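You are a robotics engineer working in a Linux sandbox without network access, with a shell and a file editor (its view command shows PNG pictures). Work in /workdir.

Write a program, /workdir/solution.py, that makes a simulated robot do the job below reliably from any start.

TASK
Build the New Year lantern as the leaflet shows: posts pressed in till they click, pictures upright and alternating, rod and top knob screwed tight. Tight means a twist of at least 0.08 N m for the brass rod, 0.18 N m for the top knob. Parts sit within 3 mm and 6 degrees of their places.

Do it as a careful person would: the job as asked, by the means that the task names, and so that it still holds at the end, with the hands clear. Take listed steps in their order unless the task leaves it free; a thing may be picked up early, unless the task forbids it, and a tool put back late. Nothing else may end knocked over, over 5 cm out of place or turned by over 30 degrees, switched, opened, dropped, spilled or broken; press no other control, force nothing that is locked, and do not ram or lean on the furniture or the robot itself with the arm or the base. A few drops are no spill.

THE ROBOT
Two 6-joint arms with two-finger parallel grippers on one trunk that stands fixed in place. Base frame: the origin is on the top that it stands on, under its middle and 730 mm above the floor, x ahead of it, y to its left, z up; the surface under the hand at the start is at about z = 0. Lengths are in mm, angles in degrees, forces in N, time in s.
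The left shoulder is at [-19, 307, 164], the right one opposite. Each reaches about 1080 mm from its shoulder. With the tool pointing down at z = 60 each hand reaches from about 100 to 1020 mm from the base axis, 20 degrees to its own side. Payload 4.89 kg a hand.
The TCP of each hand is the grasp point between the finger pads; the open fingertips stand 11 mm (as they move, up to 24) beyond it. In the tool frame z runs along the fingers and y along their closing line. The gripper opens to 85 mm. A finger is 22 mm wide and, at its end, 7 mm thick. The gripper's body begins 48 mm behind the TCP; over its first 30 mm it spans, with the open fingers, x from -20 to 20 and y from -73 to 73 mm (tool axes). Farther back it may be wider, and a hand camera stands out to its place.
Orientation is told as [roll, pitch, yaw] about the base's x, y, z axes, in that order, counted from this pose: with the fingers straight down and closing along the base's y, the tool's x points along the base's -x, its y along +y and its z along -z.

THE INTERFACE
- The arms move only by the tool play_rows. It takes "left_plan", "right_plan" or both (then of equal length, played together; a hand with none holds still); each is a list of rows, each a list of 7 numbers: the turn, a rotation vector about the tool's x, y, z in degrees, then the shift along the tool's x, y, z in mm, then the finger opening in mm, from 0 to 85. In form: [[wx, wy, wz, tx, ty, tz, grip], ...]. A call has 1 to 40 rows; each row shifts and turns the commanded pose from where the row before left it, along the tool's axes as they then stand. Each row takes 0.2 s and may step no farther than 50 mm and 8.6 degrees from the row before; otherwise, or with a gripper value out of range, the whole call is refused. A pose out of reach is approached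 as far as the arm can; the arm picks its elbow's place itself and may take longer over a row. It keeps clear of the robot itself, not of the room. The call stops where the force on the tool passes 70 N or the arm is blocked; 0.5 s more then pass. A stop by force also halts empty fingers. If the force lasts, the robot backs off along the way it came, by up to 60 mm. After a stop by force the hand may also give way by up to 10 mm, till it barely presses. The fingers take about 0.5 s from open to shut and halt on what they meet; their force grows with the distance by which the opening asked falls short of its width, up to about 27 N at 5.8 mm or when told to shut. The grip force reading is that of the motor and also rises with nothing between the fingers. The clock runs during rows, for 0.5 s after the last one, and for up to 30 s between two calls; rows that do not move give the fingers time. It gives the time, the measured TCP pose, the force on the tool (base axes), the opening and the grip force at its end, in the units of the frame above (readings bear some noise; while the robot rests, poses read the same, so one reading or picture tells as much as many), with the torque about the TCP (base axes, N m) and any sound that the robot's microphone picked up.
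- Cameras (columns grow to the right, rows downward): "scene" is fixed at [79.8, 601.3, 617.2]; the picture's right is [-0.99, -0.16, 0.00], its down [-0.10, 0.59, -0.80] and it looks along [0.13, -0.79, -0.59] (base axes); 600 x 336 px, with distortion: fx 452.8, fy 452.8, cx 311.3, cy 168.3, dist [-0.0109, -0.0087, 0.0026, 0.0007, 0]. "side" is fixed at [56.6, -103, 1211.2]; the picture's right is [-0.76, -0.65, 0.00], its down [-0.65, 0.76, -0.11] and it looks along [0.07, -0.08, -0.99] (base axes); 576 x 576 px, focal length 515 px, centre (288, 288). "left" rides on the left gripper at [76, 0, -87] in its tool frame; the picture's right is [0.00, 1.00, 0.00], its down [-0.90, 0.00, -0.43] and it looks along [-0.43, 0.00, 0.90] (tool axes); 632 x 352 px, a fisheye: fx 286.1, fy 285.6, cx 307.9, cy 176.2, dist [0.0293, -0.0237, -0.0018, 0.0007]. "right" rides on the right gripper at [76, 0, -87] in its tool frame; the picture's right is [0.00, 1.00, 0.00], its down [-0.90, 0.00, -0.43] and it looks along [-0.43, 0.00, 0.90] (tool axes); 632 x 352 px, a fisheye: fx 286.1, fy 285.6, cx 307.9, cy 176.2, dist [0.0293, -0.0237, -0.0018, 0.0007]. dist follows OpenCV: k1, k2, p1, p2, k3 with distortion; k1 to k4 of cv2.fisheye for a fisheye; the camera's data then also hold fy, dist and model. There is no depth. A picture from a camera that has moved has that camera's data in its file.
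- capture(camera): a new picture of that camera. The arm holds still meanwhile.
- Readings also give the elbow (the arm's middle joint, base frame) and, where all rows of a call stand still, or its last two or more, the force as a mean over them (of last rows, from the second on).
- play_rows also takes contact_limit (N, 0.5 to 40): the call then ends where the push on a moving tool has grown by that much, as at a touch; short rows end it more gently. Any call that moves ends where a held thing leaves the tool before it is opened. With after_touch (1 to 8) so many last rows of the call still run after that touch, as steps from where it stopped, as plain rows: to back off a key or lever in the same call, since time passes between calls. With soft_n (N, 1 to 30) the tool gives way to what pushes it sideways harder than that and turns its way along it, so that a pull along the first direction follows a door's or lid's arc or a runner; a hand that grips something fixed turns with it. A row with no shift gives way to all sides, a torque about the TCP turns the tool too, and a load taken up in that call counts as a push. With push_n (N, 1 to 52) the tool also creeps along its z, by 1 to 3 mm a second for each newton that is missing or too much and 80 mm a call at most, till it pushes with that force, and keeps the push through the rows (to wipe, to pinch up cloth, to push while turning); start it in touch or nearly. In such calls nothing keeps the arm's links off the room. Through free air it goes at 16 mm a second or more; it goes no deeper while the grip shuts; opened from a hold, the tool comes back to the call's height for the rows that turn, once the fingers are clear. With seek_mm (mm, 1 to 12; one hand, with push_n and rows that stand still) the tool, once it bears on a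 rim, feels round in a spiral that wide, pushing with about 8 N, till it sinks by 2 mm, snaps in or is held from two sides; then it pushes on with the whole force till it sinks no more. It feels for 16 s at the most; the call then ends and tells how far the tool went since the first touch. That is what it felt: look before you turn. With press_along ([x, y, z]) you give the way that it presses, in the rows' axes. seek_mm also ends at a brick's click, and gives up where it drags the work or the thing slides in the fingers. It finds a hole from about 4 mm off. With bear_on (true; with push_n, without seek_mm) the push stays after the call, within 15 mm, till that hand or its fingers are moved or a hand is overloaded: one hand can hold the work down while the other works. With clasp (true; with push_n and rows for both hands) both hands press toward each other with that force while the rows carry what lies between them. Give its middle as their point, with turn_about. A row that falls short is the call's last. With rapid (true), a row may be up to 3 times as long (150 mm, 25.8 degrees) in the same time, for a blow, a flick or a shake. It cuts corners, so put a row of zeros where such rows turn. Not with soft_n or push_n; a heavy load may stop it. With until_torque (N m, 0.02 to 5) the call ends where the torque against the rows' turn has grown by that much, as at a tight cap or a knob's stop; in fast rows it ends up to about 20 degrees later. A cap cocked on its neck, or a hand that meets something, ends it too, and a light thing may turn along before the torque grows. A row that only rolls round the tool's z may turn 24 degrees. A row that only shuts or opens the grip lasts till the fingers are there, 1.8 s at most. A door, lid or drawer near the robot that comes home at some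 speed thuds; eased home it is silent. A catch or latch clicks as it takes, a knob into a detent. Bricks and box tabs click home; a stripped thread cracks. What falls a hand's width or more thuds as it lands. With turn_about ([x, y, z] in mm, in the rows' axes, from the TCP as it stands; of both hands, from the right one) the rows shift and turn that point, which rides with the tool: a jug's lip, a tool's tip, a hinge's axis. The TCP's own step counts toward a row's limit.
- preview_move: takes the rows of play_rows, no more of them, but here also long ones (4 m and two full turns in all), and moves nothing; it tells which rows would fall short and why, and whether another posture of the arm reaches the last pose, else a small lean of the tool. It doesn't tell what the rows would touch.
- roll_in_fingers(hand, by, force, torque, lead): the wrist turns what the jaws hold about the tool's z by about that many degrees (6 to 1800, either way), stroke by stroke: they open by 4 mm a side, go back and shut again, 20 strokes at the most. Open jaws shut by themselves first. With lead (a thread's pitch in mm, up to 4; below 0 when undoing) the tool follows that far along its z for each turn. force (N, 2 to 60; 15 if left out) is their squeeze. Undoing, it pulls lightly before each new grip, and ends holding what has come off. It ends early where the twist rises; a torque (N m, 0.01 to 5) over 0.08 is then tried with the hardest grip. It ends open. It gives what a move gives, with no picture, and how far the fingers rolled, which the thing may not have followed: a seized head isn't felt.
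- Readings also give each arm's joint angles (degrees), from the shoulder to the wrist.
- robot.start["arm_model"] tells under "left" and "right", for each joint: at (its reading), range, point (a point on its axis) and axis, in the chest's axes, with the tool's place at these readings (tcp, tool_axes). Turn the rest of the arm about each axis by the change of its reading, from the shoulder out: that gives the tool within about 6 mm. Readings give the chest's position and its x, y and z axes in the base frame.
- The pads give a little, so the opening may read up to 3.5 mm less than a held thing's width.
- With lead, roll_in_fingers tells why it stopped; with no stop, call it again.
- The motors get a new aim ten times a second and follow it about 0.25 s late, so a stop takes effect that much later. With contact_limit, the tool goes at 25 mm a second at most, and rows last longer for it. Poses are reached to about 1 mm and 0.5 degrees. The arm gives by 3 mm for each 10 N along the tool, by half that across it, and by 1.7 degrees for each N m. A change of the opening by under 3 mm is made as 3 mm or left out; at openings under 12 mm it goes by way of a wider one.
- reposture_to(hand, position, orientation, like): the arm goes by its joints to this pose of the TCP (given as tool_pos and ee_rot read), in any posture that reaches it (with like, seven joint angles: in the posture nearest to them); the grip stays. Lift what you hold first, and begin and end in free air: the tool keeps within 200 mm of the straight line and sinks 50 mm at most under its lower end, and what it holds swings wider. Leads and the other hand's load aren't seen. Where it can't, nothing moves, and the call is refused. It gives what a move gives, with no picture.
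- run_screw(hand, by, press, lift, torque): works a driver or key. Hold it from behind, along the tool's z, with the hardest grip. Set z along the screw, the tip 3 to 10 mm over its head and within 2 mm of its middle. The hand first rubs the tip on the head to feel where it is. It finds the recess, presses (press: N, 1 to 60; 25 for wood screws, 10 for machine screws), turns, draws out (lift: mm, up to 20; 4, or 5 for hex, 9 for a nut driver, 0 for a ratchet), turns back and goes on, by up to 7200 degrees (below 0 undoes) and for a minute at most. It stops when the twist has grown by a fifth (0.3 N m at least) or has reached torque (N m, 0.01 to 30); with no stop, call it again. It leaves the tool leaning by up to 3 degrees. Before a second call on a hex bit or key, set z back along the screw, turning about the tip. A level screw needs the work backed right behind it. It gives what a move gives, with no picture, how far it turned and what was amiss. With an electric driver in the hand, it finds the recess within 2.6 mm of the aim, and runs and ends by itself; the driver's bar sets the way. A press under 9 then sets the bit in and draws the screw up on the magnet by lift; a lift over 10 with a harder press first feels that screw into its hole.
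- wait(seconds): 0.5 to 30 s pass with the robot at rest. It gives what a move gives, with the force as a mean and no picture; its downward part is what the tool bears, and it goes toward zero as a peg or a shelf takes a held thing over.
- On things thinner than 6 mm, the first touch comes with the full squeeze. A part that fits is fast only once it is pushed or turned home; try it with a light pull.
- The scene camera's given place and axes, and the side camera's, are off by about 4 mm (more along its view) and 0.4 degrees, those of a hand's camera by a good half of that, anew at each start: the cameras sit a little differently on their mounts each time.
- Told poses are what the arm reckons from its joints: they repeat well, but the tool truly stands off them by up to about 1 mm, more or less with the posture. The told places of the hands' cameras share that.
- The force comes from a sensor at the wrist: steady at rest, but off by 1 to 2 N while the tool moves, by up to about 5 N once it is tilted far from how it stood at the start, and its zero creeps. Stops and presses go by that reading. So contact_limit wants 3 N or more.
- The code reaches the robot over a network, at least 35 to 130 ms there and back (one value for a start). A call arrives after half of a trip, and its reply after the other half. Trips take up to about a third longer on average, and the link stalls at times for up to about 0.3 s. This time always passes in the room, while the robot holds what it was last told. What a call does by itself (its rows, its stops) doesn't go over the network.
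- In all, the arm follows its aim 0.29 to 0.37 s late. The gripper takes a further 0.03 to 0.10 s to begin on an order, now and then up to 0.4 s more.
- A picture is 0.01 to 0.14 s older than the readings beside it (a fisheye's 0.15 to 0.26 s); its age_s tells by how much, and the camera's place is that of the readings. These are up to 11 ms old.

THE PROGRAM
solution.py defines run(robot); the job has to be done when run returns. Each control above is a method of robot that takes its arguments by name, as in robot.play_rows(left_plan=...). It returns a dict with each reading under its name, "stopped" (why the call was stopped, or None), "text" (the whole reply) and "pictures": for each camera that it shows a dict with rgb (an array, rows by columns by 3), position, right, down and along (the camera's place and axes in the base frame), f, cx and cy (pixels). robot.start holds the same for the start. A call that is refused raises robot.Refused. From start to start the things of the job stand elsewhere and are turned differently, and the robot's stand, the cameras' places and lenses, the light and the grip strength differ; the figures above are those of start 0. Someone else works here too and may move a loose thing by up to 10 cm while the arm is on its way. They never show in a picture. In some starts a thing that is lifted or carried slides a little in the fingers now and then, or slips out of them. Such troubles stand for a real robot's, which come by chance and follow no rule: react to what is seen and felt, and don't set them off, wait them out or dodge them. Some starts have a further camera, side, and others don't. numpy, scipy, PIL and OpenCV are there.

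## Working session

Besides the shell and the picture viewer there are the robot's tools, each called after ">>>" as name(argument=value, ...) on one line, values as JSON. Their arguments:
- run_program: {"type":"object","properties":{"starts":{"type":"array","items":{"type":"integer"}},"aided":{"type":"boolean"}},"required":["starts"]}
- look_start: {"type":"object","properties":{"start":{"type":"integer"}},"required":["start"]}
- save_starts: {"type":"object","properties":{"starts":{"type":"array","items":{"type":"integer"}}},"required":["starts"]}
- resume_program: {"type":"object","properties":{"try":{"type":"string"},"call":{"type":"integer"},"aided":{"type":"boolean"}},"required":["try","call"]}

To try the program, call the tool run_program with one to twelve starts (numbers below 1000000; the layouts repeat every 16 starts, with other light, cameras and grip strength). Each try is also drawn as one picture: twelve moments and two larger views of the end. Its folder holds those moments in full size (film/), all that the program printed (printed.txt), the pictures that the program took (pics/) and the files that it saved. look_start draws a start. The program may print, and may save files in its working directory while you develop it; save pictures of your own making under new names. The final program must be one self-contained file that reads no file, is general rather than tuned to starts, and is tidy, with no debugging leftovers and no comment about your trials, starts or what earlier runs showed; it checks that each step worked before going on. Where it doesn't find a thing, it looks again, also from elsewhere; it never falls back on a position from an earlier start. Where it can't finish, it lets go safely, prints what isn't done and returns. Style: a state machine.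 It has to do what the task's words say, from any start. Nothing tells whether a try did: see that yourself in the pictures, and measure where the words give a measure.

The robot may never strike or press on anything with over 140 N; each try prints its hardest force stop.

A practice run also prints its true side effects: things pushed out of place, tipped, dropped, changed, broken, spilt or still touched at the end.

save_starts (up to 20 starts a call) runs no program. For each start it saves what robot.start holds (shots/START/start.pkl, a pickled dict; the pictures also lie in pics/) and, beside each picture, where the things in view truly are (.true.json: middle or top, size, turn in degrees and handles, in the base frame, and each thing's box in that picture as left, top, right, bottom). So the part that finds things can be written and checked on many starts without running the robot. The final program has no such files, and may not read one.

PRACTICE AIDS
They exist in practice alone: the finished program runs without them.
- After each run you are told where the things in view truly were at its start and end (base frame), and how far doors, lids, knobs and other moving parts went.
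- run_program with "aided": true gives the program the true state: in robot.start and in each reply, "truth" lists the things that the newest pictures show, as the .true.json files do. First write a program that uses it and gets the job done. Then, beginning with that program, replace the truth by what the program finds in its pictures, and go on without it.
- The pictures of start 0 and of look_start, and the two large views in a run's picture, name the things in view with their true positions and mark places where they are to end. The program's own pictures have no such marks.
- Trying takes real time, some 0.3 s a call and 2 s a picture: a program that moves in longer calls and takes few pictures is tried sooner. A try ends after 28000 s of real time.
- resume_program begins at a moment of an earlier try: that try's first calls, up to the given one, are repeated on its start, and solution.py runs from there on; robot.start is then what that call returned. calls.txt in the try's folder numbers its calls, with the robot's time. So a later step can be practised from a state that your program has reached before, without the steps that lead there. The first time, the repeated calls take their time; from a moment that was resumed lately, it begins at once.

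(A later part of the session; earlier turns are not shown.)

```bash
cd /workdir; sed -n 1,520p solution.py
```

```text
"""Builds the New Year lantern with the right arm, guided by its hand camera.

Lengths are in mm, angles in degrees, forces in N; places are in the robot's base frame.
"""
import collections
import functools
import heapq
import itertools
import math

import cv2
import numpy as np
from scipy import ndimage
from scipy.spatial.transform import Rotation

# ---------------------------------------------------------------- small geometry

UP = np.array([0.0, 0.0, 1.0])
TOOL_DOWN = np.diag([-1.0, 1.0, -1.0])
MIRROR = np.diag([1.0, -1.0, 1.0])


def vec(*values):
    return np.hstack(values).astype(float)


def norm(v):
    return float(np.linalg.norm(v))


def unit(v):
    return v / (np.linalg.norm(v, axis=-1, keepdims=True) + 1e-12)


def wrap(angle, period=360.0):
    return (angle + period / 2) % period - period / 2


def heading(angle):
    return vec(math.cos(math.radians(angle)), math.sin(math.radians(angle)), 0)


def bearing(v):
    return math.degrees(math.atan2(v[1], v[0]))


def turn(rotvec):
    return Rotation.from_rotvec(rotvec, degrees=True).as_matrix()


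def rotvec_of(matrix):
    return Rotation.from_matrix(matrix).as_rotvec(degrees=True)


def yawed(angle):
    return turn(UP * angle)


def tool_axes(yaw, lean=0.0):
    """Tool axes: the camera sits on the side opposite to yaw; a positive lean lowers it, a negative one raises it."""
    return yawed(yaw) @ turn([0, -lean, 0]) @ TOOL_DOWN


class Pose:
    """A rigid placement: position p and axes R."""

    def __init__(self, p=(0, 0, 0), R=np.eye(3)):
        self.p, self.R = np.array(p, float), np.array(R, float)

    def __matmul__(self, other):
        return Pose(self.p + self.R @ other.p, self.R @ other.R)

    def __call__(self, points):
        return np.asarray(points, float) @ self.R.T + self.p

    def __add__(self, shift):
        return Pose(self.p + shift, self.R)

    def __sub__(self, shift):
        return Pose(self.p - shift, self.R)

    def inverse(self):
        return Pose(-self.R.T @ self.p, self.R.T)

    def towards(self, other, share):
        return Pose(self.p + share * (other.p - self.p), self.R @ turn(share * rotvec_of(self.R.T @ other.R)))

    def gap_to(self, other):
        return norm(other.p - self.p), norm(rotvec_of(self.R.T @ other.R))

    @property
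    def yaw(self):
        return bearing(self.R[:, 0])

    @property
    def tilt(self):
        return math.degrees(math.acos(np.clip(self.R[2, 2], -1, 1)))


def flat(xy, yaw=0.0, z=0.0):
    return Pose(vec(xy[:2], z), yawed(yaw))


class Trouble(Exception):
    """A step did not work; the state machine decides whether to try again."""


class Missing(Trouble):
    """A thing is not where it was thought to be, and has to be searched for."""

    def __init__(self, thing, how="is not where it was"):
        super().__init__(f"the {thing.kind.name} {how}")
        self.thing = thing


# ---------------------------------------------------------------- the arm's shape

ARM_BASE = vec(60, -420, 164)
SHOULDER_OUT, FOREARM_IN, WRIST_OUT = 138.0, 131.0, 127.0
UPPER_ARM, FOREARM, WRIST_LINK, HAND = 425.0, 392.0, 100.0, 242.0
SIDE_OFFSET = SHOULDER_OUT - FOREARM_IN + WRIST_OUT
JOINT_LOW = vec(-165, -90, 0, 8, -60, 28, -171)
JOINT_HIGH = vec(165, 100, 0, 156, 265, 143, 171)
SHOULDER_RADIUS = 84.0
SHOULDER_SWEEP = SHOULDER_OUT + SHOULDER_RADIUS


def chain(q):
    """Shoulder, elbow (both ends) and wrist points of the right arm, and its tool pose."""
    swing, lift, _, bend, nod, sway, roll = np.radians(q)
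    ahead = vec(math.cos(swing), math.sin(swing), 0)
    left = vec(-ahead[1], ahead[0], 0)
    along = lambda angle: math.sin(angle) * ahead + math.cos(angle) * UP
    shoulder = ARM_BASE + SHOULDER_OUT * left
    elbow = shoulder + UPPER_ARM * along(lift)
    inner_elbow = elbow - FOREARM_IN * left
    wrist1 = inner_elbow + FOREARM * along(lift + bend)
    wrist2 = wrist1 + WRIST_OUT * left
    link = along(lift + bend - nod + math.pi / 2)
    wrist3 = wrist2 + WRIST_LINK * link
    z = left * math.cos(sway) - along(lift + bend - nod) * math.sin(sway)
    x = -link * math.cos(roll) - np.cross(z, link) * math.sin(roll)
    tool = Pose(wrist3 + HAND * z, np.stack([x, np.cross(z, x), z], 1))
    return (shoulder, elbow, inner_elbow, wrist1, wrist2, wrist3), tool


def tool_at(q):
    return chain(q)[1]


def joints_for(tool):
    """The right arm's joint angles, elbow up and facing its work, or None where it can't reach."""
    z = tool.R[:, 2]
    wrist = tool.p - HAND * z - ARM_BASE
    out = math.hypot(wrist[0], wrist[1])
    if out < SIDE_OFFSET + 15:
        return None
    swing = bearing(wrist) - math.degrees(math.asin(SIDE_OFFSET / out))
    ahead, left = heading(swing), heading(swing + 90)
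    link = unit(np.cross(z, left))
    reach, rise = (wrist - WRIST_LINK * link) @ ahead, (wrist - WRIST_LINK * link)[2]
    cosine = (reach ** 2 + rise ** 2 - UPPER_ARM ** 2 - FOREARM ** 2) / (2 * UPPER_ARM * FOREARM)
    if abs(cosine) > 1:
        return None
    bend = math.acos(cosine)
    lift = math.atan2(reach, rise) - math.atan2(FOREARM * math.sin(bend), UPPER_ARM + FOREARM * cosine)
    nod = lift + bend - math.atan2(-link[2], link @ ahead)
    sway = math.acos(np.clip(z @ left, -1, 1))
    roll = math.atan2(tool.R[:, 0] @ np.cross(link, z), -tool.R[:, 0] @ link)
    q = vec(wrap(swing), np.degrees([lift, 0, bend, nod, sway, roll]))
    return q if np.all(q >= JOINT_LOW) and np.all(q <= JOINT_HIGH) else None


def fingertip(opening):
    """How far the fingertips stand beyond the TCP."""
    return 11 + 57 * (math.sqrt(1 - ((opening / 2 - 5) / 57) ** 2) - 0.753)


def beads(a, b, radius, count):
    return np.c_[np.linspace(a, b, count), np.linspace(*np.broadcast_to(radius, 2), count)]


HAND_BODY = np.array([[0, -10, -68, 20], [0, 10, -68, 20], [0, -24, -88, 20], [0, 24, -88, 20], [0, 0, -120, 42],
                      [82, 0, -101, 24], [55, 0, -115, 13], [-44, -7, -96, 16], [-44, 7, -96, 16],
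                      [-44, 0, -111, 21], [0, 0, -160, 48], [0, 0, -195, 52]], float)


def hand_balls(opening):
    """Balls (x, y, z, radius) that cover the gripper and its camera, in the tool frame."""
    tip, half = fingertip(opening), opening / 2
    parts = [HAND_BODY]
    for side, edge in itertools.product((-1, 1), (-1, 1)):
        crank = vec(6 * edge, side * (56 + opening / 7), -62 - opening * 0.29)
        parts.append(beads((5 * edge, side * (half + 6), tip - 6), (5 * edge, side * (half + 6), tip - 33), 6, 4))
        parts.append(beads((11 * edge, side * (half + 7), tip - 45), (11 * edge, side * 13, -80), 8, 4))
        parts.append(beads((6 * edge, side * (half + 24), tip - 47), crank, 9, 4))
    return np.vstack(parts)


def arm_balls(points):
    shoulder, elbow, inner_elbow, wrist1, wrist2, wrist3 = points
    return np.vstack([beads(ARM_BASE, shoulder, SHOULDER_RADIUS, 5), beads(shoulder, elbow, SHOULDER_RADIUS, 9)[1:],
                      beads(inner_elbow, wrist1, (78, 62), 8), beads(wrist1, wrist2, 62, 4)[1:],
                      beads(wrist2, wrist3, 62, 3)[1:]])


def placed(pose, balls):
    return np.c_[pose(balls[:, :3]), balls[:, 3]]


def ball_gap(a, b):
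    return float((np.linalg.norm(a[:, None, :3] - b[None, :, :3], axis=2) - a[:, 3:] - b[:, 3]).min())


# ---------------------------------------------------------------- what is in the way

def solid(xy, top, radius=0.0, half=(0.0, 0.0), yaw=0.0, bottom=-50.0):
    """An upright solid whose footprint is a box with rounded corners."""
    return np.array([[xy[0], xy[1], *heading(yaw)[:2], half[0], half[1], radius, bottom, top]], float)


def solid_gaps(balls, solids):
    """Distance from each ball to each solid."""
    dx, dy = balls[:, :1] - solids[:, 0], balls[:, 1:2] - solids[:, 1]
    u = np.abs(dx * solids[:, 2] + dy * solids[:, 3]) - solids[:, 4]
    v = np.abs(dy * solids[:, 2] - dx * solids[:, 3]) - solids[:, 5]
    side = np.hypot(np.maximum(u, 0), np.maximum(v, 0)) + np.minimum(np.maximum(u, v), 0) - solids[:, 6]
    height = np.maximum(solids[:, 7] - balls[:, 2:3], balls[:, 2:3] - solids[:, 8])
    outside = np.hypot(np.maximum(side, 0), np.maximum(height, 0))
    return outside + np.minimum(np.maximum(side, height), 0) - balls[:, 3:]


def cover(points, eye, solids, grown):
    """For each point, the share of its way to the eye that lies behind solids."""
    cos, sin, radius = solids[:, 2], solids[:, 3], solids[:, 6] + grown
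    x, y, way = points[:, :1] - solids[:, 0], points[:, 1:2] - solids[:, 1], (eye - points + 1e-7).T[:, :, None]
    square, lead = way[0] ** 2 + way[1] ** 2, x * way[0] + y * way[1]
    root = lead ** 2 - square * (x ** 2 + y ** 2 - (np.hypot(solids[:, 4], solids[:, 5]) + radius) ** 2)
    enter, leave = ((-lead + sign * np.sqrt(np.maximum(root, 0))) / square for sign in (-1, 1))
    for at, by, half in ((x * cos + y * sin, way[0] * cos + way[1] * sin, solids[:, 4] + radius),
                         (y * cos - x * sin, way[1] * cos - way[0] * sin, solids[:, 5] + radius),
                         (points[:, 2:] - solids[:, 7:].mean(1), way[2], np.ptp(solids[:, 7:], axis=1) / 2 + grown)):
        enter = np.maximum(enter, -at / by - half / np.abs(by))
        leave = np.minimum(leave, -at / by + half / np.abs(by))
    return np.where((leave > np.maximum(enter, 0)) & (enter < 1), leave, 0).max(1, initial=0)


def hidden(points, eye, solids, grown=-0.15):
    return cover(points, eye, solids, grown) > 0


MAST = np.vstack([beads((0, 0, 30), (0, 0, 60), 62, 2), beads((-80, 0, 90), (50, 0, 90), 45, 4),
                  beads((0, 0, 100), (-190, 0, 1100), 45, 22)])
PEDESTAL = beads(ARM_BASE - 150 * UP, ARM_BASE, SHOULDER_RADIUS, 4)
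WRIST_GUARD = np.array([[0, 0, -242, 77], [0, 0, -190, 75], [0, 0, -140, 57], [82, 0, -101, 28]], float)
NO_BALLS, NO_SOLIDS = np.zeros((0, 4)), np.zeros((0, 9))
WALL = solid((1260, 0), 2000, half=(500, 3000))
SHOULDER_SPARE = 10.0  # the shoulder keeps to its circle, so it needs this much less room than the links
UNSEEN_TABLE = solid((400, -400), 280, half=(600, 1200))


class World:
    """The job's things, whatever else stands on the table, and the robot's parts that keep still."""

    def __init__(self):
        self.things = []
        self.haunts = []  # solids for the places where a thing that is being searched for may be
        self.clutter = UNSEEN_TABLE
        self.fixed = MAST

    def group(self, thing):
        """A thing and all that it holds."""
        return [thing] + [rider for other in self.things if other.holder is thing for rider in self.group(other)]

    def known(self, ignore=()):
        return np.vstack([NO_SOLIDS] + [thing.solids() for thing in self.things if thing.pose and thing not in ignore])

    def haunt(self, thing, poses):
        for pose in poses:
            thing.put(pose)
            self.haunts += [member.solids() for member in self.group(thing)]

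    def solids(self, ignore=()):
        return np.vstack([WALL, self.clutter, self.known(ignore), *self.haunts])

    def swing_range(self, swing, ignore=()):
        """How far the shoulder can swing to either side of this angle before it comes near a thing."""
        angles = np.arange(JOINT_LOW[0], JOINT_HIGH[0] + 1)
        balls = np.array([vec(ARM_BASE + SHOULDER_OUT * heading(angle + 90), SHOULDER_RADIUS) for angle in angles])
        gaps = solid_gaps(balls, self.known(ignore)).min(1, initial=100) + SHOULDER_SPARE
        barred = angles[gaps < min(TRAVEL_ROOM[1], np.interp(swing, angles, gaps) - 1.5)]
        return barred[barred < swing].max(initial=-180), barred[barred > swing].min(initial=180)

    def room(self, opening, load=NO_BALLS, ignore=()):
        """A function of the joint angles that gives three gaps: the hand's, the arm's, and the robot's to itself."""
        hand, solids = hand_balls(opening), self.solids(ignore)
        body = hand[:len(HAND_BODY)]
        guard = np.vstack([WRIST_GUARD, body[:-2], hand[len(HAND_BODY)::3], load])
        carried = np.vstack([hand, load])

        def gaps(q):
            if q is None:
                return np.full(3, -math.inf)
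            points, tool = chain(q)
            arm, front, low = arm_balls(points), placed(tool, guard), placed(tool, body)
            near = solids[solid_gaps(vec(tool((0, 0, -60)), 290)[None], solids)[0] < 0]
            ahead = placed(tool, carried)
            links = solid_gaps(arm, solids).min(1) + SHOULDER_SPARE * (np.arange(len(arm)) < 6)
            return vec(solid_gaps(ahead, near).min(initial=60), links.min(),
                       min(ball_gap(np.vstack([arm, front]), self.fixed) + 5,
                           ball_gap(front, np.vstack([PEDESTAL, arm[:13]])) + 2,
                           (arm[:, 2] - arm[:, 3]).min(), (low[:, 2] - low[:, 3]).min(),
                           8 * (ahead[:, 2] - ahead[:, 3]).min() + 20))

        return gaps

    def room_holding(self, thing, seat, opening):
        """The same while the hand holds a thing at this seat in the tool frame."""
        group, into_hand = self.group(thing), seat @ thing.pose.inverse()
        load = np.vstack([(into_hand @ member.pose)(member.kind.skin) for member in group])
        return self.room(opening, np.c_[load, np.ones(len(load))], group)


# ---------------------------------------------------------------- moving the arms

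ROW_MM, ROW_DEG = 45.0, 8.0
TRAVEL_ROOM = vec(22, 11, 4)


def eased(count):
    """Shares from 0 to 1 whose first and last steps are shorter than those in between."""
    steps = np.minimum(1.0, np.minimum(np.arange(count) + 1, count - np.arange(count)) / 3)
    return np.cumsum(steps) / steps.sum()


def joint_steps(a, b, mm, degrees):
    """How many even steps keep the tool's steps from joints a to b within these sizes."""
    poses = [tool_at(a + (b - a) * s) for s in np.linspace(0, 1, 9)]
    gaps = np.array([p.gap_to(n) for p, n in zip(poses, poses[1:])]).max(0) * 8
    return max(1, math.ceil(max(gaps[0] / mm, gaps[1] / degrees)))


def rising(q, by, along=UP):
    """Joint waypoints that take the tool straight on by so much."""
    return [joints_for(tool_at(q) + step * along) for step in np.linspace(0, by, math.ceil(by / 70) + 1)[1:]]


def find_route(start, goal, room, tries=400):
    """Joint waypoints from start to goal that leave room, or None. Less room will do near the two ends."""
    ends = [(tool_at(q).p, room(q) - 1) for q in (start, goal)]
    draw = np.random.default_rng(1)

    def free(q, growth):
        place = tool_at(q).p
        need = np.min([TRAVEL_ROOM] + [gaps + growth * max(0, norm(place - p) - 25) for p, gaps in ends], 0)
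        return np.all(room(q) >= need)

    def clear(a, b, growth):
        shares = np.linspace(0, 1, joint_steps(a, b, 16, 4) + 1)[1:]
        return all(free(a + (b - a) * s, growth) for s in draw.permutation(shares))

    tall = lambda q: vec(q[0], -5, 0, 80, 75, 90, q[6])
    level = ends[1][0][2] - ends[0][0][2]
    options = [[]] + [rising(start, by + max(level, 0)) + rising(goal, by + max(-level, 0))[::-1]
                      for by in (0, 40, 90, 150, 220, 300)]
    options += [rising(start, out) + [tall(start), tall(goal)] + rising(goal, back)[::-1]
                for out, back in itertools.product((150, 60, 0), repeat=2)]
    for growth in (vec(0.4, 0, 0), vec(0.12, 0, 0), 0.0):
        for via in options:
            if all(q is not None for q in via):
                legs = [(a, b) for a, b in zip([start] + via, via + [goal]) if np.abs(a - b).max() > 0.02]
                if all(clear(a, b, growth) for a, b in legs):
                    return [b for _, b in legs]
    return explore(start, goal, functools.partial(clear, growth=0.0), draw, tries)


def explore(start, goal, clear, draw, tries):
    """Grows a tree of short clear legs from both ends till they meet, then cuts the corners."""
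    trees = [[[start]], [[goal]]]
    nearest = lambda tree, q: min(tree, key=lambda path: norm(path[-1] - q))
    for attempt in range(tries):
        mine, other = trees[attempt % 2], trees[1 - attempt % 2]
        aim = draw.uniform(JOINT_LOW, JOINT_HIGH) * 0.6 + 0.4 * (start + goal) / 2
        path = nearest(mine, aim)
        q = path[-1] + unit(aim - path[-1]) * draw.uniform(8, 40)
        if joints_for(tool_at(q)) is None or norm(joints_for(tool_at(q)) - q) > 1 or not clear(path[-1], q):
            continue
        mine.append(path + [q])
        if clear(q, nearest(other, q)[-1]):
            whole = (mine[-1] + nearest(other, q)[::-1])[::1 - 2 * (attempt % 2)]
            kept = [0]
            while kept[-1] < len(whole) - 1:
                kept.append(next(k for k in range(len(whole) - 1, kept[-1], -1)
                                 if k == kept[-1] + 1 or clear(whole[kept[-1]], whole[k])))
            return [whole[k] for k in kept[1:]]
    return None


def read_tool(reply, hand):
    axes = Rotation.from_euler("xyz", reply[hand + "_ee_rot"], degrees=True).as_matrix()
    return Pose(reply[hand + "_tool_pos"], axes @ TOOL_DOWN)


def mirrored(pose):
    return Pose(MIRROR @ pose.p, MIRROR @ pose.R @ MIRROR)


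def left_arm_balls(q):
    points, tool = chain(q)
    return np.vstack([PEDESTAL, arm_balls(points), placed(tool, hand_balls(85)[::2])]) * (1, -1, 1, 1)


class Arm:
    """Drives the right arm along paths that are checked against the world."""

    def __init__(self, robot, world):
        self.robot, self.world = robot, world
        self.reply = robot.start
        self.aim = self.tool
        self.opening = min(self.gap, 85.0)
        self.held, self.grip, self.least_gap = None, None, 0.0
        self.snapped = False

    @property
    def tool(self):
        return read_tool(self.reply, "right")

    pose = tool

    @property
    def joints(self):
        return vec(self.reply["right_joint angles"])

    @property
    def gap(self):
        return float(self.reply["right_finger_gap"])

    @property
    def force(self):
        return vec(self.reply["right_contact_force"])

    def room(self):
        if self.held:
            return self.world.room_holding(self.held, self.held.seat, self.gap)
        return self.world.room(self.gap, hand_balls(self.opening)[len(HAND_BODY):])

    def reposture(self, hand, q):
        """Moves either arm by its joints, through free air."""
        tool = mirrored(tool_at(q)) if hand == "left" else tool_at(q)
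        angles = Rotation.from_matrix(tool.R @ TOOL_DOWN).as_euler("xyz", degrees=True)
        self.reply = self.robot.reposture_to(hand=hand, position=tool.p.tolist(), orientation=angles.tolist(),
                                             like=q.tolist())
        self.aim = self.tool if hand == "right" else self.aim

    def rows_through(self, poses):
        rows, last = [], self.aim
        for pose in poses:
            step = last.inverse() @ pose
            rows.append([*map(float, rotvec_of(step.R)), *map(float, step.p), float(self.opening)])
            last = pose
        return rows

    def play(self, poses, **options):
        """Plays rows through these poses; tells whether the tool got to the last one."""
        for first in range(0, len(poses), 40):
            part = poses[first:first + 40]
            self.reply = self.robot.play_rows(right_plan=self.rows_through(part), **options)
            self.snapped |= "heard: snap" in self.reply["text"]
            if self.held and self.gap < self.least_gap:
                thing, self.held, self.aim = self.held, None, self.tool
                thing.put(thing.pose - thing.points[:, 2].min() * UP)
                self.set_fingers(self.grip.opening)
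                raise Missing(thing, "slipped out of the fingers")
            off, twisted = self.tool.gap_to(part[-1])
            arrived = not self.reply["stopped"] and off < 2.5 + 0.02 * self.aim.gap_to(part[-1])[0] and twisted < 2
            self.aim = part[-1].towards(self.tool, 0.3) if arrived and "push_n" not in options else self.tool
            if not arrived:
                return False
        return True

    def line(self, goal, mm=ROW_MM, degrees=ROW_DEG, **options):
        off, twisted = self.aim.gap_to(goal)
        count = max(1, math.ceil(max(off / mm, twisted / degrees)))
        return self.play([self.aim.towards(goal, s) for s in eased(count + 2 * (count > 1))], **options)

    def shift(self, by, mm=ROW_MM, **options):
        return self.line(self.aim + by, mm, **options)

    def ease(self, goal):
        """Goes to a near pose slowly, and no farther than to a touch."""
        if not self.line(goal, 5, 2, contact_limit=7):
            raise Trouble("something is in the way")

    def settle(self, goal, within=0.4):
        """Goes to a near pose, and again till the reading agrees with it sideways."""
        self.ease(goal)
        for attempt in range(3):
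            if norm((self.tool.p - goal.p)[:2]) < within * (1 + attempt / 2):
                return
            self.play([goal + 1.5 * UP, goal])

    def set_fingers(self, opening):
        self.opening = float(np.clip(opening, 0, 85))
        self.play([self.aim] * 2)

    def follow(self, waypoints):
        poses = []
        for a, b in zip([self.joints] + waypoints, waypoints):
            count = joint_steps(a, b, ROW_MM - 4, ROW_DEG - 0.6)
            poses += [tool_at(a + (b - a) * s) for s in eased(count + 2 * (count > 1))]
        return self.play(poses)

    def travel(self, goal):
        q = joints_for(goal)
        waypoints = None if q is None else find_route(self.joints, q, self.room())
        if waypoints is None:
            raise Trouble("no clear way for the arm")
        if not self.follow(waypoints):
            raise Trouble("the arm did not get through")
```

```bash
cd /workdir; sed -n 520,1000p solution.py
```

```text
# ---------------------------------------------------------------- pictures and outlines

CAMERA_MOUNT = Pose((76, 0, -87), Rotation.from_matrix([[0, -0.903, -0.43], [1, 0, 0], [0, -0.43, 0.903]]).as_matrix())


COLOURS = ("wood", "red", "dark", "gold", "green", "white", "cream")


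def ramp(value, none, full):
    return np.clip((value - none) / (full - none), 0, 1)


def colour_shares(rgb, usable):
    """How much each pixel looks like each of the job's colours, judged against the table's wood."""
    logs = np.log(cv2.GaussianBlur(rgb.astype(np.float32), (0, 0), 0.7) + 6)
    hues = np.dstack([logs[..., 0] - logs[..., 1], logs[..., 1] - logs[..., 2], logs[..., 1]])
    wood, pool = vec(0.15, 0.27, 4.9), hues[::3, ::3][usable[::3, ::3] > 0]
    for window in (1.0, 0.6, 0.6):
        alike = pool[np.all(np.abs(pool - wood) < (0.11 * window, 0.14 * window, 0.8), 1)]
        wood = np.median(alike, 0) if len(alike) > 200 else wood
    red, yellow, light = np.moveaxis(hues - wood.astype(np.float32), 2, 0)
    tint = red - 0.4 * yellow
    scarlet = ramp(tint, 0.2, 0.35) * ramp(light + red, -0.6, -0.35)
    gold = ramp(yellow - 0.9 * np.maximum(red, 0), 0.2, 0.4)
    return np.dstack([
        ramp(np.abs(tint), 0.09, 0.05) * ramp(yellow, -0.14, -0.09) * ramp(yellow, 0.3, 0.2) * ramp(light, -1.4, -1.1),
        scarlet, ramp(tint, 0.06, 0.14) * ramp(light + red, -0.1, -0.35) * (1 - scarlet) * (1 - gold), gold,
        ramp(red, -0.18, -0.3) * ramp(yellow, -0.25, -0.15),
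        ramp(yellow, -0.07, -0.12) * ramp(np.abs(red + 0.08), 0.14, 0.09) * ramp(light, -0.6, -0.3),
        ramp(tint, -0.02, -0.045) * ramp(red, -0.25, -0.18) * ramp(yellow, -0.15, -0.1) * ramp(yellow, 0.4, 0.3)])


class View:
    """A hand camera's picture, which maps between points and pixels."""

    def __init__(self, picture, tool, opening=85.0, mount=CAMERA_MOUNT):
        self.rgb = np.asarray(picture["rgb"])
        self.focal = vec(picture["f"], picture.get("fy", picture["f"]))
        self.centre = vec(picture["cx"], picture["cy"])
        self.bend = vec(picture["dist"])
        self.tool = tool
        self.camera = tool @ mount
        self.tones = cv2.GaussianBlur(np.sqrt(self.rgb.astype(np.float32) / 255), (0, 0), 0.6)
        rows, columns = np.indices(self.rgb.shape[:2])
        self.open = (np.hypot(columns - self.centre[0], rows - self.centre[1]) < 1.07 * self.focal[0]).astype(np.uint8)
        self.open[:3] = self.open[-3:] = self.open[:, :3] = self.open[:, -3:] = 0
        self.hide(placed(tool, np.vstack([HAND_BODY[:2], hand_balls(opening)[len(HAND_BODY):]])), 3)

    def colours(self):
        return colour_shares(self.rgb, self.open).astype(np.float32)

    def hide(self, balls, margin=0.0):
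        """Marks the pixels that these balls cover as telling nothing."""
        local = (balls[:, :3] - self.camera.p) @ self.camera.R
        away = np.linalg.norm(local, axis=1)
        for pixel, size, ahead in zip(self.pixels(balls[:, :3]), (balls[:, 3] + margin) / away, local[:, 2] / away):
            if size < 1 and ahead > 0.17:
                cv2.circle(self.open, tuple(int(round(c)) for c in pixel),
                           int(1.08 * self.focal[0] * math.asin(size)) + 1, 0, -1)

    def distortion(self, angle):
        return 1 + np.polyval(vec(self.bend[::-1], 0), angle ** 2)

    def pixels(self, points, camera=None):
        camera = camera or self.camera
        local = (np.asarray(points, float) - camera.p) @ camera.R
        out = np.hypot(local[..., 0], local[..., 1]) + 1e-9
        angle = np.minimum(np.arctan2(out, local[..., 2]), 1.4)
        return local[..., :2] * (angle * self.distortion(angle) / out)[..., None] * self.focal + self.centre

    def rays(self, pixels):
        offset = (np.asarray(pixels, float) - self.centre) / self.focal
        bent = np.hypot(offset[..., 0], offset[..., 1]) + 1e-9
        angle = bent
        for _ in range(8):
            angle = bent / self.distortion(np.minimum(angle, 1.4))
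        local = np.concatenate([offset * (np.sin(angle) / bent)[..., None], np.cos(angle)[..., None]], -1)
        return local @ self.camera.R.T

    def shows(self, pixels):
        return sample(self.open, pixels, cv2.INTER_NEAREST) > 0


def sample(image, pixels, method=cv2.INTER_LINEAR):
    """The image's values at any array of pixels; zero outside it."""
    spots = np.asarray(pixels, np.float32).reshape(-1, 2)
    padded = np.resize(spots, (len(spots) // 1024 + 1, 1024, 2))
    values = cv2.remap(image, padded, None, method).reshape(-1, *image.shape[2:])
    return values[:len(spots)].reshape(*np.shape(pixels)[:-1], *image.shape[2:])


# An outline has a row for each sample of an edge: its point, its tangent, the direction across it, and
# 1 where the picture gets lighter in that direction, -1 where darker, 0 where it may do either.

def segment(a, b, across, lighter=0, spacing=3.0):
    a, b = vec(a), vec(b)
    count = max(2, round(norm(b - a) / spacing))
    points = a + (b - a) * (np.arange(count)[:, None] + 0.5) / count
    return np.c_[points, np.tile(vec(unit(b - a), across, lighter), (count, 1))]


def circle(radius, z, lighter=0, centre=(0, 0), count=24):
    out = np.array([heading(360 * k / count) for k in range(count)])
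    return np.c_[vec(centre[:2], z) + radius * out, np.cross(UP, out), out, np.full(count, lighter)]


def rectangle(half_x, half_y, z, lighter=0, spacing=3.0):
    return np.vstack([segment((-half_x, s * half_y, z), (half_x, s * half_y, z), (0, s, 0), lighter, spacing)
                      for s in (-1, 1)] +
                     [segment((s * half_x, -half_y * 0.7, z), (s * half_x, half_y * 0.7, z), (s, 0, 0), lighter,
                              spacing) for s in (-1, 1)])


def moved(pose, outline):
    return np.c_[pose(outline[:, :3]), outline[:, 3:6] @ pose.R.T, outline[:, 6:9] @ pose.R.T, outline[:, 9]]


def sixfold(outline):
    return np.vstack([moved(flat((0, 0), 60 * k), outline) for k in range(6)])


def hexagon(radius, z, lighter=0, spacing=5.0):
    return sixfold(segment(radius * heading(0) + z * UP, radius * heading(60) + z * UP, heading(30), lighter, spacing))


def flanks(eye, radius, low, high, centre=(0, 0), lighter=0, spacing=4.0):
    """The two lines along which an upright cylinder's side turns away from the eye."""
    towards = vec(eye[:2], 0) - vec(centre[:2], 0)
    spread = math.degrees(math.acos(min(1.0, radius / (norm(towards) + 1e-9))))
    outs = [heading(bearing(towards) + s * spread) for s in (-1, 1)]
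    return np.vstack([segment(vec(centre[:2], low) + radius * out, vec(centre[:2], high) + radius * out, out,
                              lighter, spacing) for out in outs])


def facing(outline, eye, sign=1):
    """The samples whose outward direction points to the eye's side, or with sign -1 away from it."""
    return outline[sign * np.sum((eye - outline[:, :3]) * outline[:, 6:9], 1) > 0]


def in_picture(view, outline):
    """Pixels and unit normals of an outline that is given in the base frame."""
    pixels = view.pixels(outline[:, :3])
    along = unit(view.pixels(outline[:, :3] + 0.2 * outline[:, 3:6]) - pixels)
    normals = np.c_[-along[:, 1], along[:, 0]]
    outward = np.sum(normals * (view.pixels(outline[:, :3] + 0.2 * outline[:, 6:9]) - pixels), 1)
    return pixels, normals * np.where(outward < 0, -1, 1)[:, None]


EDGE_FLOOR, EDGE_FULL = 0.02, 0.09
EDGE_ERROR, INDEPENDENT_EDGES = 0.35, 16


def edge_profiles(view, outline, reach):
    """For each sample, how strong an edge lies at each half pixel along its normal."""
    pixels, normals = in_picture(view, outline)
    offsets = np.arange(-2 * reach - 2, 2 * reach + 3) / 2
    spots = pixels[:, None] + offsets[:, None] * normals[:, None]
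    sideways = np.c_[normals[:, 1], -normals[:, 0]][:, None]
    tones = sum(sample(view.tones, spots + s * sideways) for s in (-1.2, 0, 1.2)) / 3
    change = tones[:, 4:] - tones[:, :-4]
    strength = np.linalg.norm(change, axis=2)
    strength[(change @ vec(0.5, 0.3, 0.2)) * outline[:, 9:] < 0] = 0
    seen = view.shows(spots)
    strength[~(seen[:, 4:] & seen[:, :-4])] = 0
    return pixels, normals, offsets[2:-2], strength


def find_edges(view, outline, reach):
    """The nearest clear edge to each sample: its pixel, the normal there, a weight and the offset."""
    pixels, normals, offsets, strength = edge_profiles(view, outline, reach)
    before, middle, after = strength[:, :-2], strength[:, 1:-1], strength[:, 2:]
    peaks = (middle >= before) & (middle > after) & (middle > EDGE_FLOOR) & (before > 0) & (after > 0)
    merit = peaks * np.sqrt(middle) * np.exp(-0.7 * (offsets[1:-1] / reach) ** 2)
    rows, best = np.arange(len(pixels)), merit.argmax(1)
    a, b, c = before[rows, best], middle[rows, best], after[rows, best]
    offset = offsets[1:-1][best] + 0.25 * (a - c) / np.minimum(a - 2 * b + c, -1e-6)
    weight = (merit[rows, best] > 0) * np.minimum(1, b / EDGE_FULL)
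    offset = np.where(weight > 0, offset, 0)
    return pixels + offset[:, None] * normals, normals, weight, offset


def nudged(pose, change):
    """The pose shifted and turned along its own axes."""
    return pose @ Pose(change[:3], turn(change[3:]))


def in_sight(view, points, blockers):
    return view.shows(view.pixels(points)) & ~hidden(points, view.camera.p, blockers, 1.0)


def fit_outline(views, shape, pose, slack, blockers=NO_SOLIDS, reaches=(4, 3, 2, 2), mount_slack=None):
    """Fits a shape's pose to the edges in the views.

    shape(eye) gives the outline seen from eye, in the thing's own frame; slack says how far each of the pose's
    six values may stray. With mount_slack the camera's mount is fitted too. Gives the pose, the share of
    the visible outline that lies on edges, and the mount.
    """
    mount = views[0].tool.inverse() @ views[0].camera
    scale = vec(slack, np.zeros(6) if mount_slack is None else mount_slack)
    free = np.flatnonzero(scale)

    def unpack(values):
        change = np.zeros(12)
        change[free] = values * scale[free]
        return nudged(pose, change[:6]), nudged(mount, change[6:])

    def match(values, reach):
        thing, camera = unpack(values)
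        found = []
        for view in views:
            view.camera = view.camera if mount_slack is None else view.tool @ camera
            outline = shape(thing.inverse()(view.camera.p))
            outline = outline[in_sight(view, thing(outline[:, :3]), blockers)]
            if len(outline):
                found.append((view, outline[:, :3], *find_edges(view, moved(thing, outline), reach)))
        return found

    def errors(values, found):
        thing, camera = unpack(values)
        return vec(*[np.sum(normals * (view.pixels(thing(points), None if mount_slack is None else view.tool @ camera)
                                       - pixels), 1) for view, points, pixels, normals, *_ in found])

    values, unity = np.zeros(len(free)), np.eye(len(free))
    for reach in reaches if len(free) else ():
        found = match(values, reach)
        if not found:
            return pose, 0.0, mount
        trust = vec(*[weight ** 2 * min(1, INDEPENDENT_EDGES / len(weight)) for *_, weight, _ in found])
        error = errors(values, found)
        slopes = np.stack([(errors(values + 0.01 * step, found) - error) / 0.01 for step in unity], 1)
        step = np.zeros(len(free))
        for spread in reach * vec(1, 0.6, 0.4, 0.3, 0.25, 0.25):
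            weighted = slopes.T * trust / (1 + ((error + slopes @ step) / spread) ** 2) / EDGE_ERROR ** 2
            step = -np.linalg.solve(weighted @ slopes + unity, weighted @ error + values)
        values = values + step
    hits = [(weight > 0.3) & (np.abs(offset) < 1.0) for *_, weight, offset in match(values, 2)]
    thing, camera = unpack(values)
    return thing, float(vec(*hits).mean()) if sum(map(len, hits)) > 8 else 0.0, camera


def disc(reach, step=1.0):
    """Level shifts up to this long."""
    line = np.arange(-math.ceil(reach / step), math.ceil(reach / step) + 1) * step
    return np.array([(x, y, 0) for x in line for y in line if math.hypot(x, y) <= reach + 0.1], float)


def search_outline(views, shape, pose, shifts, turns=(0,), blockers=NO_SOLIDS):
    """The pose, shifted and turned by those of the given amounts that lay most of it on edges.

    The turns are angles about the upright, or rotation vectors.
    """
    best, lengths = (-1.0, pose), np.linalg.norm(shifts, axis=1)
    for rotvec in turns if np.ndim(turns) > 1 else np.outer(turns, UP):
        thing, score = Pose(pose.p, turn(rotvec) @ pose.R), -0.06 * lengths / (lengths.max() + 5)
        for view in views:
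            outline = moved(thing, shape(thing.inverse()(view.camera.p)))
            outline = outline[~hidden(outline[:, :3], view.camera.p, blockers)]
            outline = outline[::max(1, len(outline) // 200)]
            if len(outline):
                _, normals = in_picture(view, outline)
                spots = view.pixels(outline[None, :, :3] + shifts[:, None])
                change = sample(view.tones, spots + 1.5 * normals) - sample(view.tones, spots - 1.5 * normals)
                strength = np.minimum(np.linalg.norm(change, axis=2) / (1.5 * EDGE_FULL), 1)
                strength[(change @ vec(0.5, 0.3, 0.2)) * outline[:, 9] < 0] = 0
                seen = view.shows(spots)
                score = score + (strength * seen).sum(1) / np.maximum(seen.sum(1), 0.6 * len(outline))
        if score.max() > best[0]:
            best = (float(score.max()), thing + shifts[score.argmax()])
    return best[1]


# ---------------------------------------------------------------- the parts

def lathe(*steps):
    """Solids for stacked cylinders, each given as radius, bottom and top."""
    return np.vstack([solid((0, 0), top, radius, bottom=bottom) for radius, bottom, top in steps])


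def solids_at(pose, solids):
    """Solids of an upright thing, in the frame that its pose is given in."""
    out = solids.copy()
    out[:, :2] = solids[:, :2] @ pose.R[:2, :2].T + pose.p[:2]
    out[:, 2:4] = solids[:, 2:4] @ pose.R[:2, :2].T
    out[:, 7:] += pose.p[2]
    return out


def point_gaps(points, solids):
    points = np.reshape(points, (-1, 3))
    return solid_gaps(np.c_[points, np.zeros(len(points))], solids).min(1)


def footprint_gaps(points, solids, nearest=True):
    """Level distances from the points to the solids, or to the nearest of them."""
    gaps = solid_gaps(np.c_[points[:, :2], np.zeros((len(points), 2))],
                      np.c_[solids[:, :7], np.tile((-1e3, 1e3), (len(solids), 1))])
    return gaps.min(1, initial=1e3) if nearest else gaps


def skin_of(block):
    """Points all over a solid's side."""
    x, y, cos, sin, half_x, half_y, radius, bottom, top = block
    if radius > max(half_x, half_y):
        count = max(6, round(radius / 4))
        rim = radius * np.array([heading(360 * k / count)[:2] for k in range(count)])
    else:
        corners = np.array([(-1, -1), (1, -1), (1, 1), (-1, 1)]) * (half_x + radius, half_y + radius)
        rim = np.vstack([np.linspace(a, b, math.ceil(norm(b - a) / 27), endpoint=False)
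                         for a, b in zip(corners, np.roll(corners, -1, 0))])
    rim = rim @ np.array([[cos, sin], [-sin, cos]]) + (x, y)
    levels = np.linspace(bottom, top, math.ceil((top - bottom) / 30) + 1)
    return np.vstack([np.c_[rim, np.full(len(rim), z)] for z in levels])


def box_edges(half_x, half_y, bottom, top, spacing=4.0):
    uprights = [segment((sx * half_x, sy * half_y, bottom), (sx * half_x, sy * half_y, top), (sx, sy, 0), 0, spacing)
                for sx in (-1, 1) for sy in (-1, 1)]
    return np.vstack([rectangle(half_x, half_y, z, 0, spacing) for z in (bottom, top)] + uprights)


def paint(**shares):
    return np.array([shares.get(colour, 0.0) for colour in COLOURS], np.float32)


ON_SIDE = np.array([[0.0, 0.0, -1.0], [0.0, 1.0, 0.0], [1.0, 0.0, 0.0]])
ON_FACE = ON_SIDE @ yawed(-90)


class Kind:
    """A part's shape and look. Its own frame stands upright under its middle."""

    def __init__(self, name, blocks, colour, edges, fold=0, turned=()):
        self.name, self.blocks, self.colour, self.edges = name, blocks, colour, edges
        self.fold, self.turned = fold, turned
        self.skins = [skin_of(block) for block in blocks]
        self.skin = np.vstack(self.skins)
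        self.core = np.vstack([0.85 * skin + 0.15 * skin.mean(0) for skin in self.skins])
        self.height = blocks[:, 8].max()
        self.middle = self.height / 2 * UP
        self.radius = np.linalg.norm(self.skin[:, :2], axis=1).max()
        self.lying = None
        if self.height > 2 * self.radius:
            self.lying = Pose((self.height / 2, 0, blocks[0, 5] if fold else self.radius), ON_FACE if fold else ON_SIDE)

    def resting(self, pose, within=3.0):
        """The exact pose of standing or lying on the table that this pose comes within so many mm and degrees of."""
        middle, slopes = pose(self.middle), np.degrees(np.arccos(np.clip(np.abs(pose.R[2]), 0, 1)))
        if pose.tilt < within:
            rest = flat(middle, pose.yaw)
        elif self.lying and (slopes[1] if self.fold else 90 - slopes[2]) < within:
            rest = flat(middle, bearing(-pose.R[:, 2])) @ self.lying
        else:
            return None
        return rest if abs(rest(self.middle)[2] - middle[2]) < within else None

    def flipped(self, pose):
        return pose @ Pose(2 * self.middle, turn((180, 0, 0)))

    def outline(self, eye):
        """The edges that an eye at this place in the part's frame can see."""
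        outline = np.vstack([self.edges] + [flanks(eye, *step) for step in self.turned])
        return outline[~hidden(outline[:, :3], eye, self.blocks)]


def turned_kind(name, colour, steps, *edges):
    return Kind(name, lathe(*steps), colour, np.vstack(edges), turned=[s for s in steps if s[2] - s[1] > 7])


def hexagon_solids(radius, bottom, top, inner=0.0):
    """Three boxes that fill a hexagon, or six that make a hexagonal frame."""
    apothem, within = radius * 0.866, inner * 0.866
    if not inner:
        return np.vstack([solid((0, 0), top, 0, (radius / 2, apothem), 60 * k, bottom) for k in range(3)])
    return np.vstack([solid((apothem + within) / 2 * heading(30 + 60 * k), top, 0,
                            (radius / 2, (apothem - within) / 2), 120 + 60 * k, bottom) for k in range(6)])


def side_place(k, z=0.0):
    return flat(PANE_APOTHEM * heading(30 + 60 * k), 120 + 60 * k, z)


POST_CIRCLE, PANE_APOTHEM = 70.0, 60.6
BASE_TOP, CROWN_SEAT = 25.7, 116.0
MAHOGANY, BRASS = paint(dark=1, red=0.6, white=0.4), paint(gold=1)

BASE = Kind("base", np.vstack([hexagon_solids(94, 0, 8), hexagon_solids(88, 8, BASE_TOP), lathe((4, BASE_TOP, 37))]),
            MAHOGANY, np.vstack([sixfold(circle(4.9, BASE_TOP, 1, (POST_CIRCLE, 0), 12)), hexagon(88, BASE_TOP),
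                                 sixfold(moved(side_place(0), rectangle(27, 2.8, BASE_TOP, 1, 5)))]), 6)
CROWN = Kind("crown", hexagon_solids(90, 0, 10, 50), MAHOGANY,
             np.vstack([sixfold(circle(5.7, 10, 0, (POST_CIRCLE, 0), 12)), hexagon(90, 10), hexagon(50, 10),
                        sixfold(moved(side_place(0), rectangle(27.5, 3.25, 10, 0, 5)))]), 6)
ROOF = Kind("roof", np.vstack([hexagon_solids(80, 0, 18), hexagon_solids(100, 18, 20), lathe((62, 20, 27), (38, 27, 35),
                                                                                          (16.5, 35, 56))]),
            paint(red=1, dark=0.3), np.vstack([hexagon(100, 20), circle(16.5, 56), circle(7.8, 56, 1)]), 6)
ROD = turned_kind("rod", BRASS, [(7, 0, 155), (4, 155, 175)], circle(7, 0), circle(7, 155), circle(3.3, 175, count=12))
RING = turned_kind("light ring", paint(white=1, gold=0.6), [(29, 0, 10), (24, 10, 20)], circle(29, 0, count=40),
                   circle(29, 10, count=40), circle(23.8, 20, count=32), circle(7.8, 20, 1))
TUBE = turned_kind("shade tube", paint(gold=1, dark=0.3), [(27.5, 0, 70)], circle(27.5, 0, count=40),
                   circle(27.5, 70, count=40), circle(25, 70, count=40))
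POST_BANDS = (19.8, 90.8)
POST = turned_kind("post", paint(dark=1, red=0.6, gold=0.3),
                   [(4.4, 0, 10), (7, 10, 101), (4, 101, 113), (2.6, 113, 117)],
                   circle(4, 0, count=12), circle(7, 10, count=16), circle(7, 101, count=16), circle(2.5, 117, count=8),
                   *[circle(7, z + side, count=16) for z in POST_BANDS for side in (-1.5, 1.5)])
JADE = turned_kind("jade ring", paint(green=1), [(15, 0, 10)], circle(15, 0, count=32), circle(15, 10, count=32),
                   circle(4.9, 10, count=16))
KNOB = turned_kind("top knob", BRASS, [(13.7, 0, 16), (8.5, 16, 22), (4, 22, 28)], circle(13.7, 0, count=32),
                   circle(13.7, 16, count=32), circle(4, 28, count=16), circle(4.6, 0, 1, count=16))
PANE_EDGES = np.vstack([box_edges(26, 2, 0, 126, 6)] + [segment((x, -1, z), (x, 1, z), (x / 26, 0, 0), spacing=0.17)
                                                        for x in (-26, 26) for z in (0, 126)])
BLOSSOM = Kind("blossom pane", solid((0, 0), 126, 0, (26, 2), bottom=0), paint(red=1, dark=0.7), PANE_EDGES, 2)
BAMBOO = Kind("bamboo pane", BLOSSOM.blocks, paint(cream=1, white=0.7, green=1), PANE_EDGES, 2)
PANES = (BLOSSOM, BAMBOO)
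ON_EDGE = Pose((63, 0, 26), ON_SIDE)
# A pane's picture lies nearer to its top than to its bottom: it fills the last rows of these points, not the first.
PANE_FACE = np.array([(x, 0, z) for z in range(23, 104) for x in range(-19, 20, 2)], float)
# A post's top pin is longer than its foot, so the first points lie within it and the second ones beyond it.
PIN_TIP, PAST_FOOT = np.outer(np.arange(112.5, 116), UP), np.outer(np.arange(-5.0, -1.5), UP)
RACK_SLOTS = [flat((0, y), 0, 6) for y in (90, 54, 18, -18, -54, -90)]
RACK = Kind("rack", solid((0, 0), 30, 0, (31, 105), bottom=0), paint(wood=1),
            np.vstack([box_edges(31, 105, 0, 30, 5)] +
                      [segment((x, slot.p[1] + s * 2.5, 8), (x, slot.p[1] + s * 2.5, 30), (0, s, 0), 1)
                       for slot in RACK_SLOTS for s in (-1, 1) for x in (-31, 31)]), 2)
POST_HOLES = [flat((x, y), 0, 10) for y in (60, 20, -20) for x in (-21, 21)]
ROD_HOLE = flat((0, -62), 0, 5)
STAND = Kind("stand", solid((0, 0), 20, 0, (39, 85), bottom=0), paint(wood=1),
             np.vstack([box_edges(39, 85, 0, 20, 5), circle(7, 20, 1, ROD_HOLE.p, 16)] +
                       [circle(4.3, 20, 1, hole.p, 12) for hole in POST_HOLES]), 1)


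class Thing:
    """A part, or a holder of parts, and where it is thought to be."""

    def __init__(self, kind, holder=None, seat=None):
        self.kind, self.holder, self.seat = kind, holder, seat
        self.just_found = False

    @property
    def pose(self):
        """Its pose in the base frame, or None while that is unknown."""
        if self.holder is None or self.seat is None:
            return self.seat
        return self.holder.pose and self.holder.pose @ self.seat

    @property
    def points(self):
        return self.pose(self.kind.skin)

    @property
    def slack(self):
        """How far each of its pose's six values may stray: along the table if it is level, else only a little."""
        plumb = np.abs(self.pose.R[2]) > 0.99999
        slack = vec(20 * ~plumb, 15 * plumb) if plumb.any() else np.full(6, 0.7)
        return slack * vec(np.ones(5), bool(self.kind.fold))

    def put(self, pose, holder=None):
        self.holder, self.seat = holder, holder.pose.inverse() @ pose if holder else pose

    def solids(self, pose=None):
        pose = pose or self.pose
        if pose.tilt < 3:
            return solids_at(pose, self.kind.blocks)
        boxes = []
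        for points in map(pose, self.kind.skins):
            centre, size, yaw = cv2.minAreaRect(points[:, :2].astype(np.float32))
            boxes.append(solid(centre, points[:, 2].max(), 0, vec(size) / 2, yaw, points[:, 2].min()))
        return np.vstack(boxes)


# ---------------------------------------------------------------- finding things by their colours

LEVELS = (3, 9, 18, 26, 45, 65, 90, 115, 150)
TABLE_LOW, TABLE_HIGH = vec(-90, -1150), vec(760, 420)


class Evidence:
    """What colour several views give each place in a grid over the table."""
```

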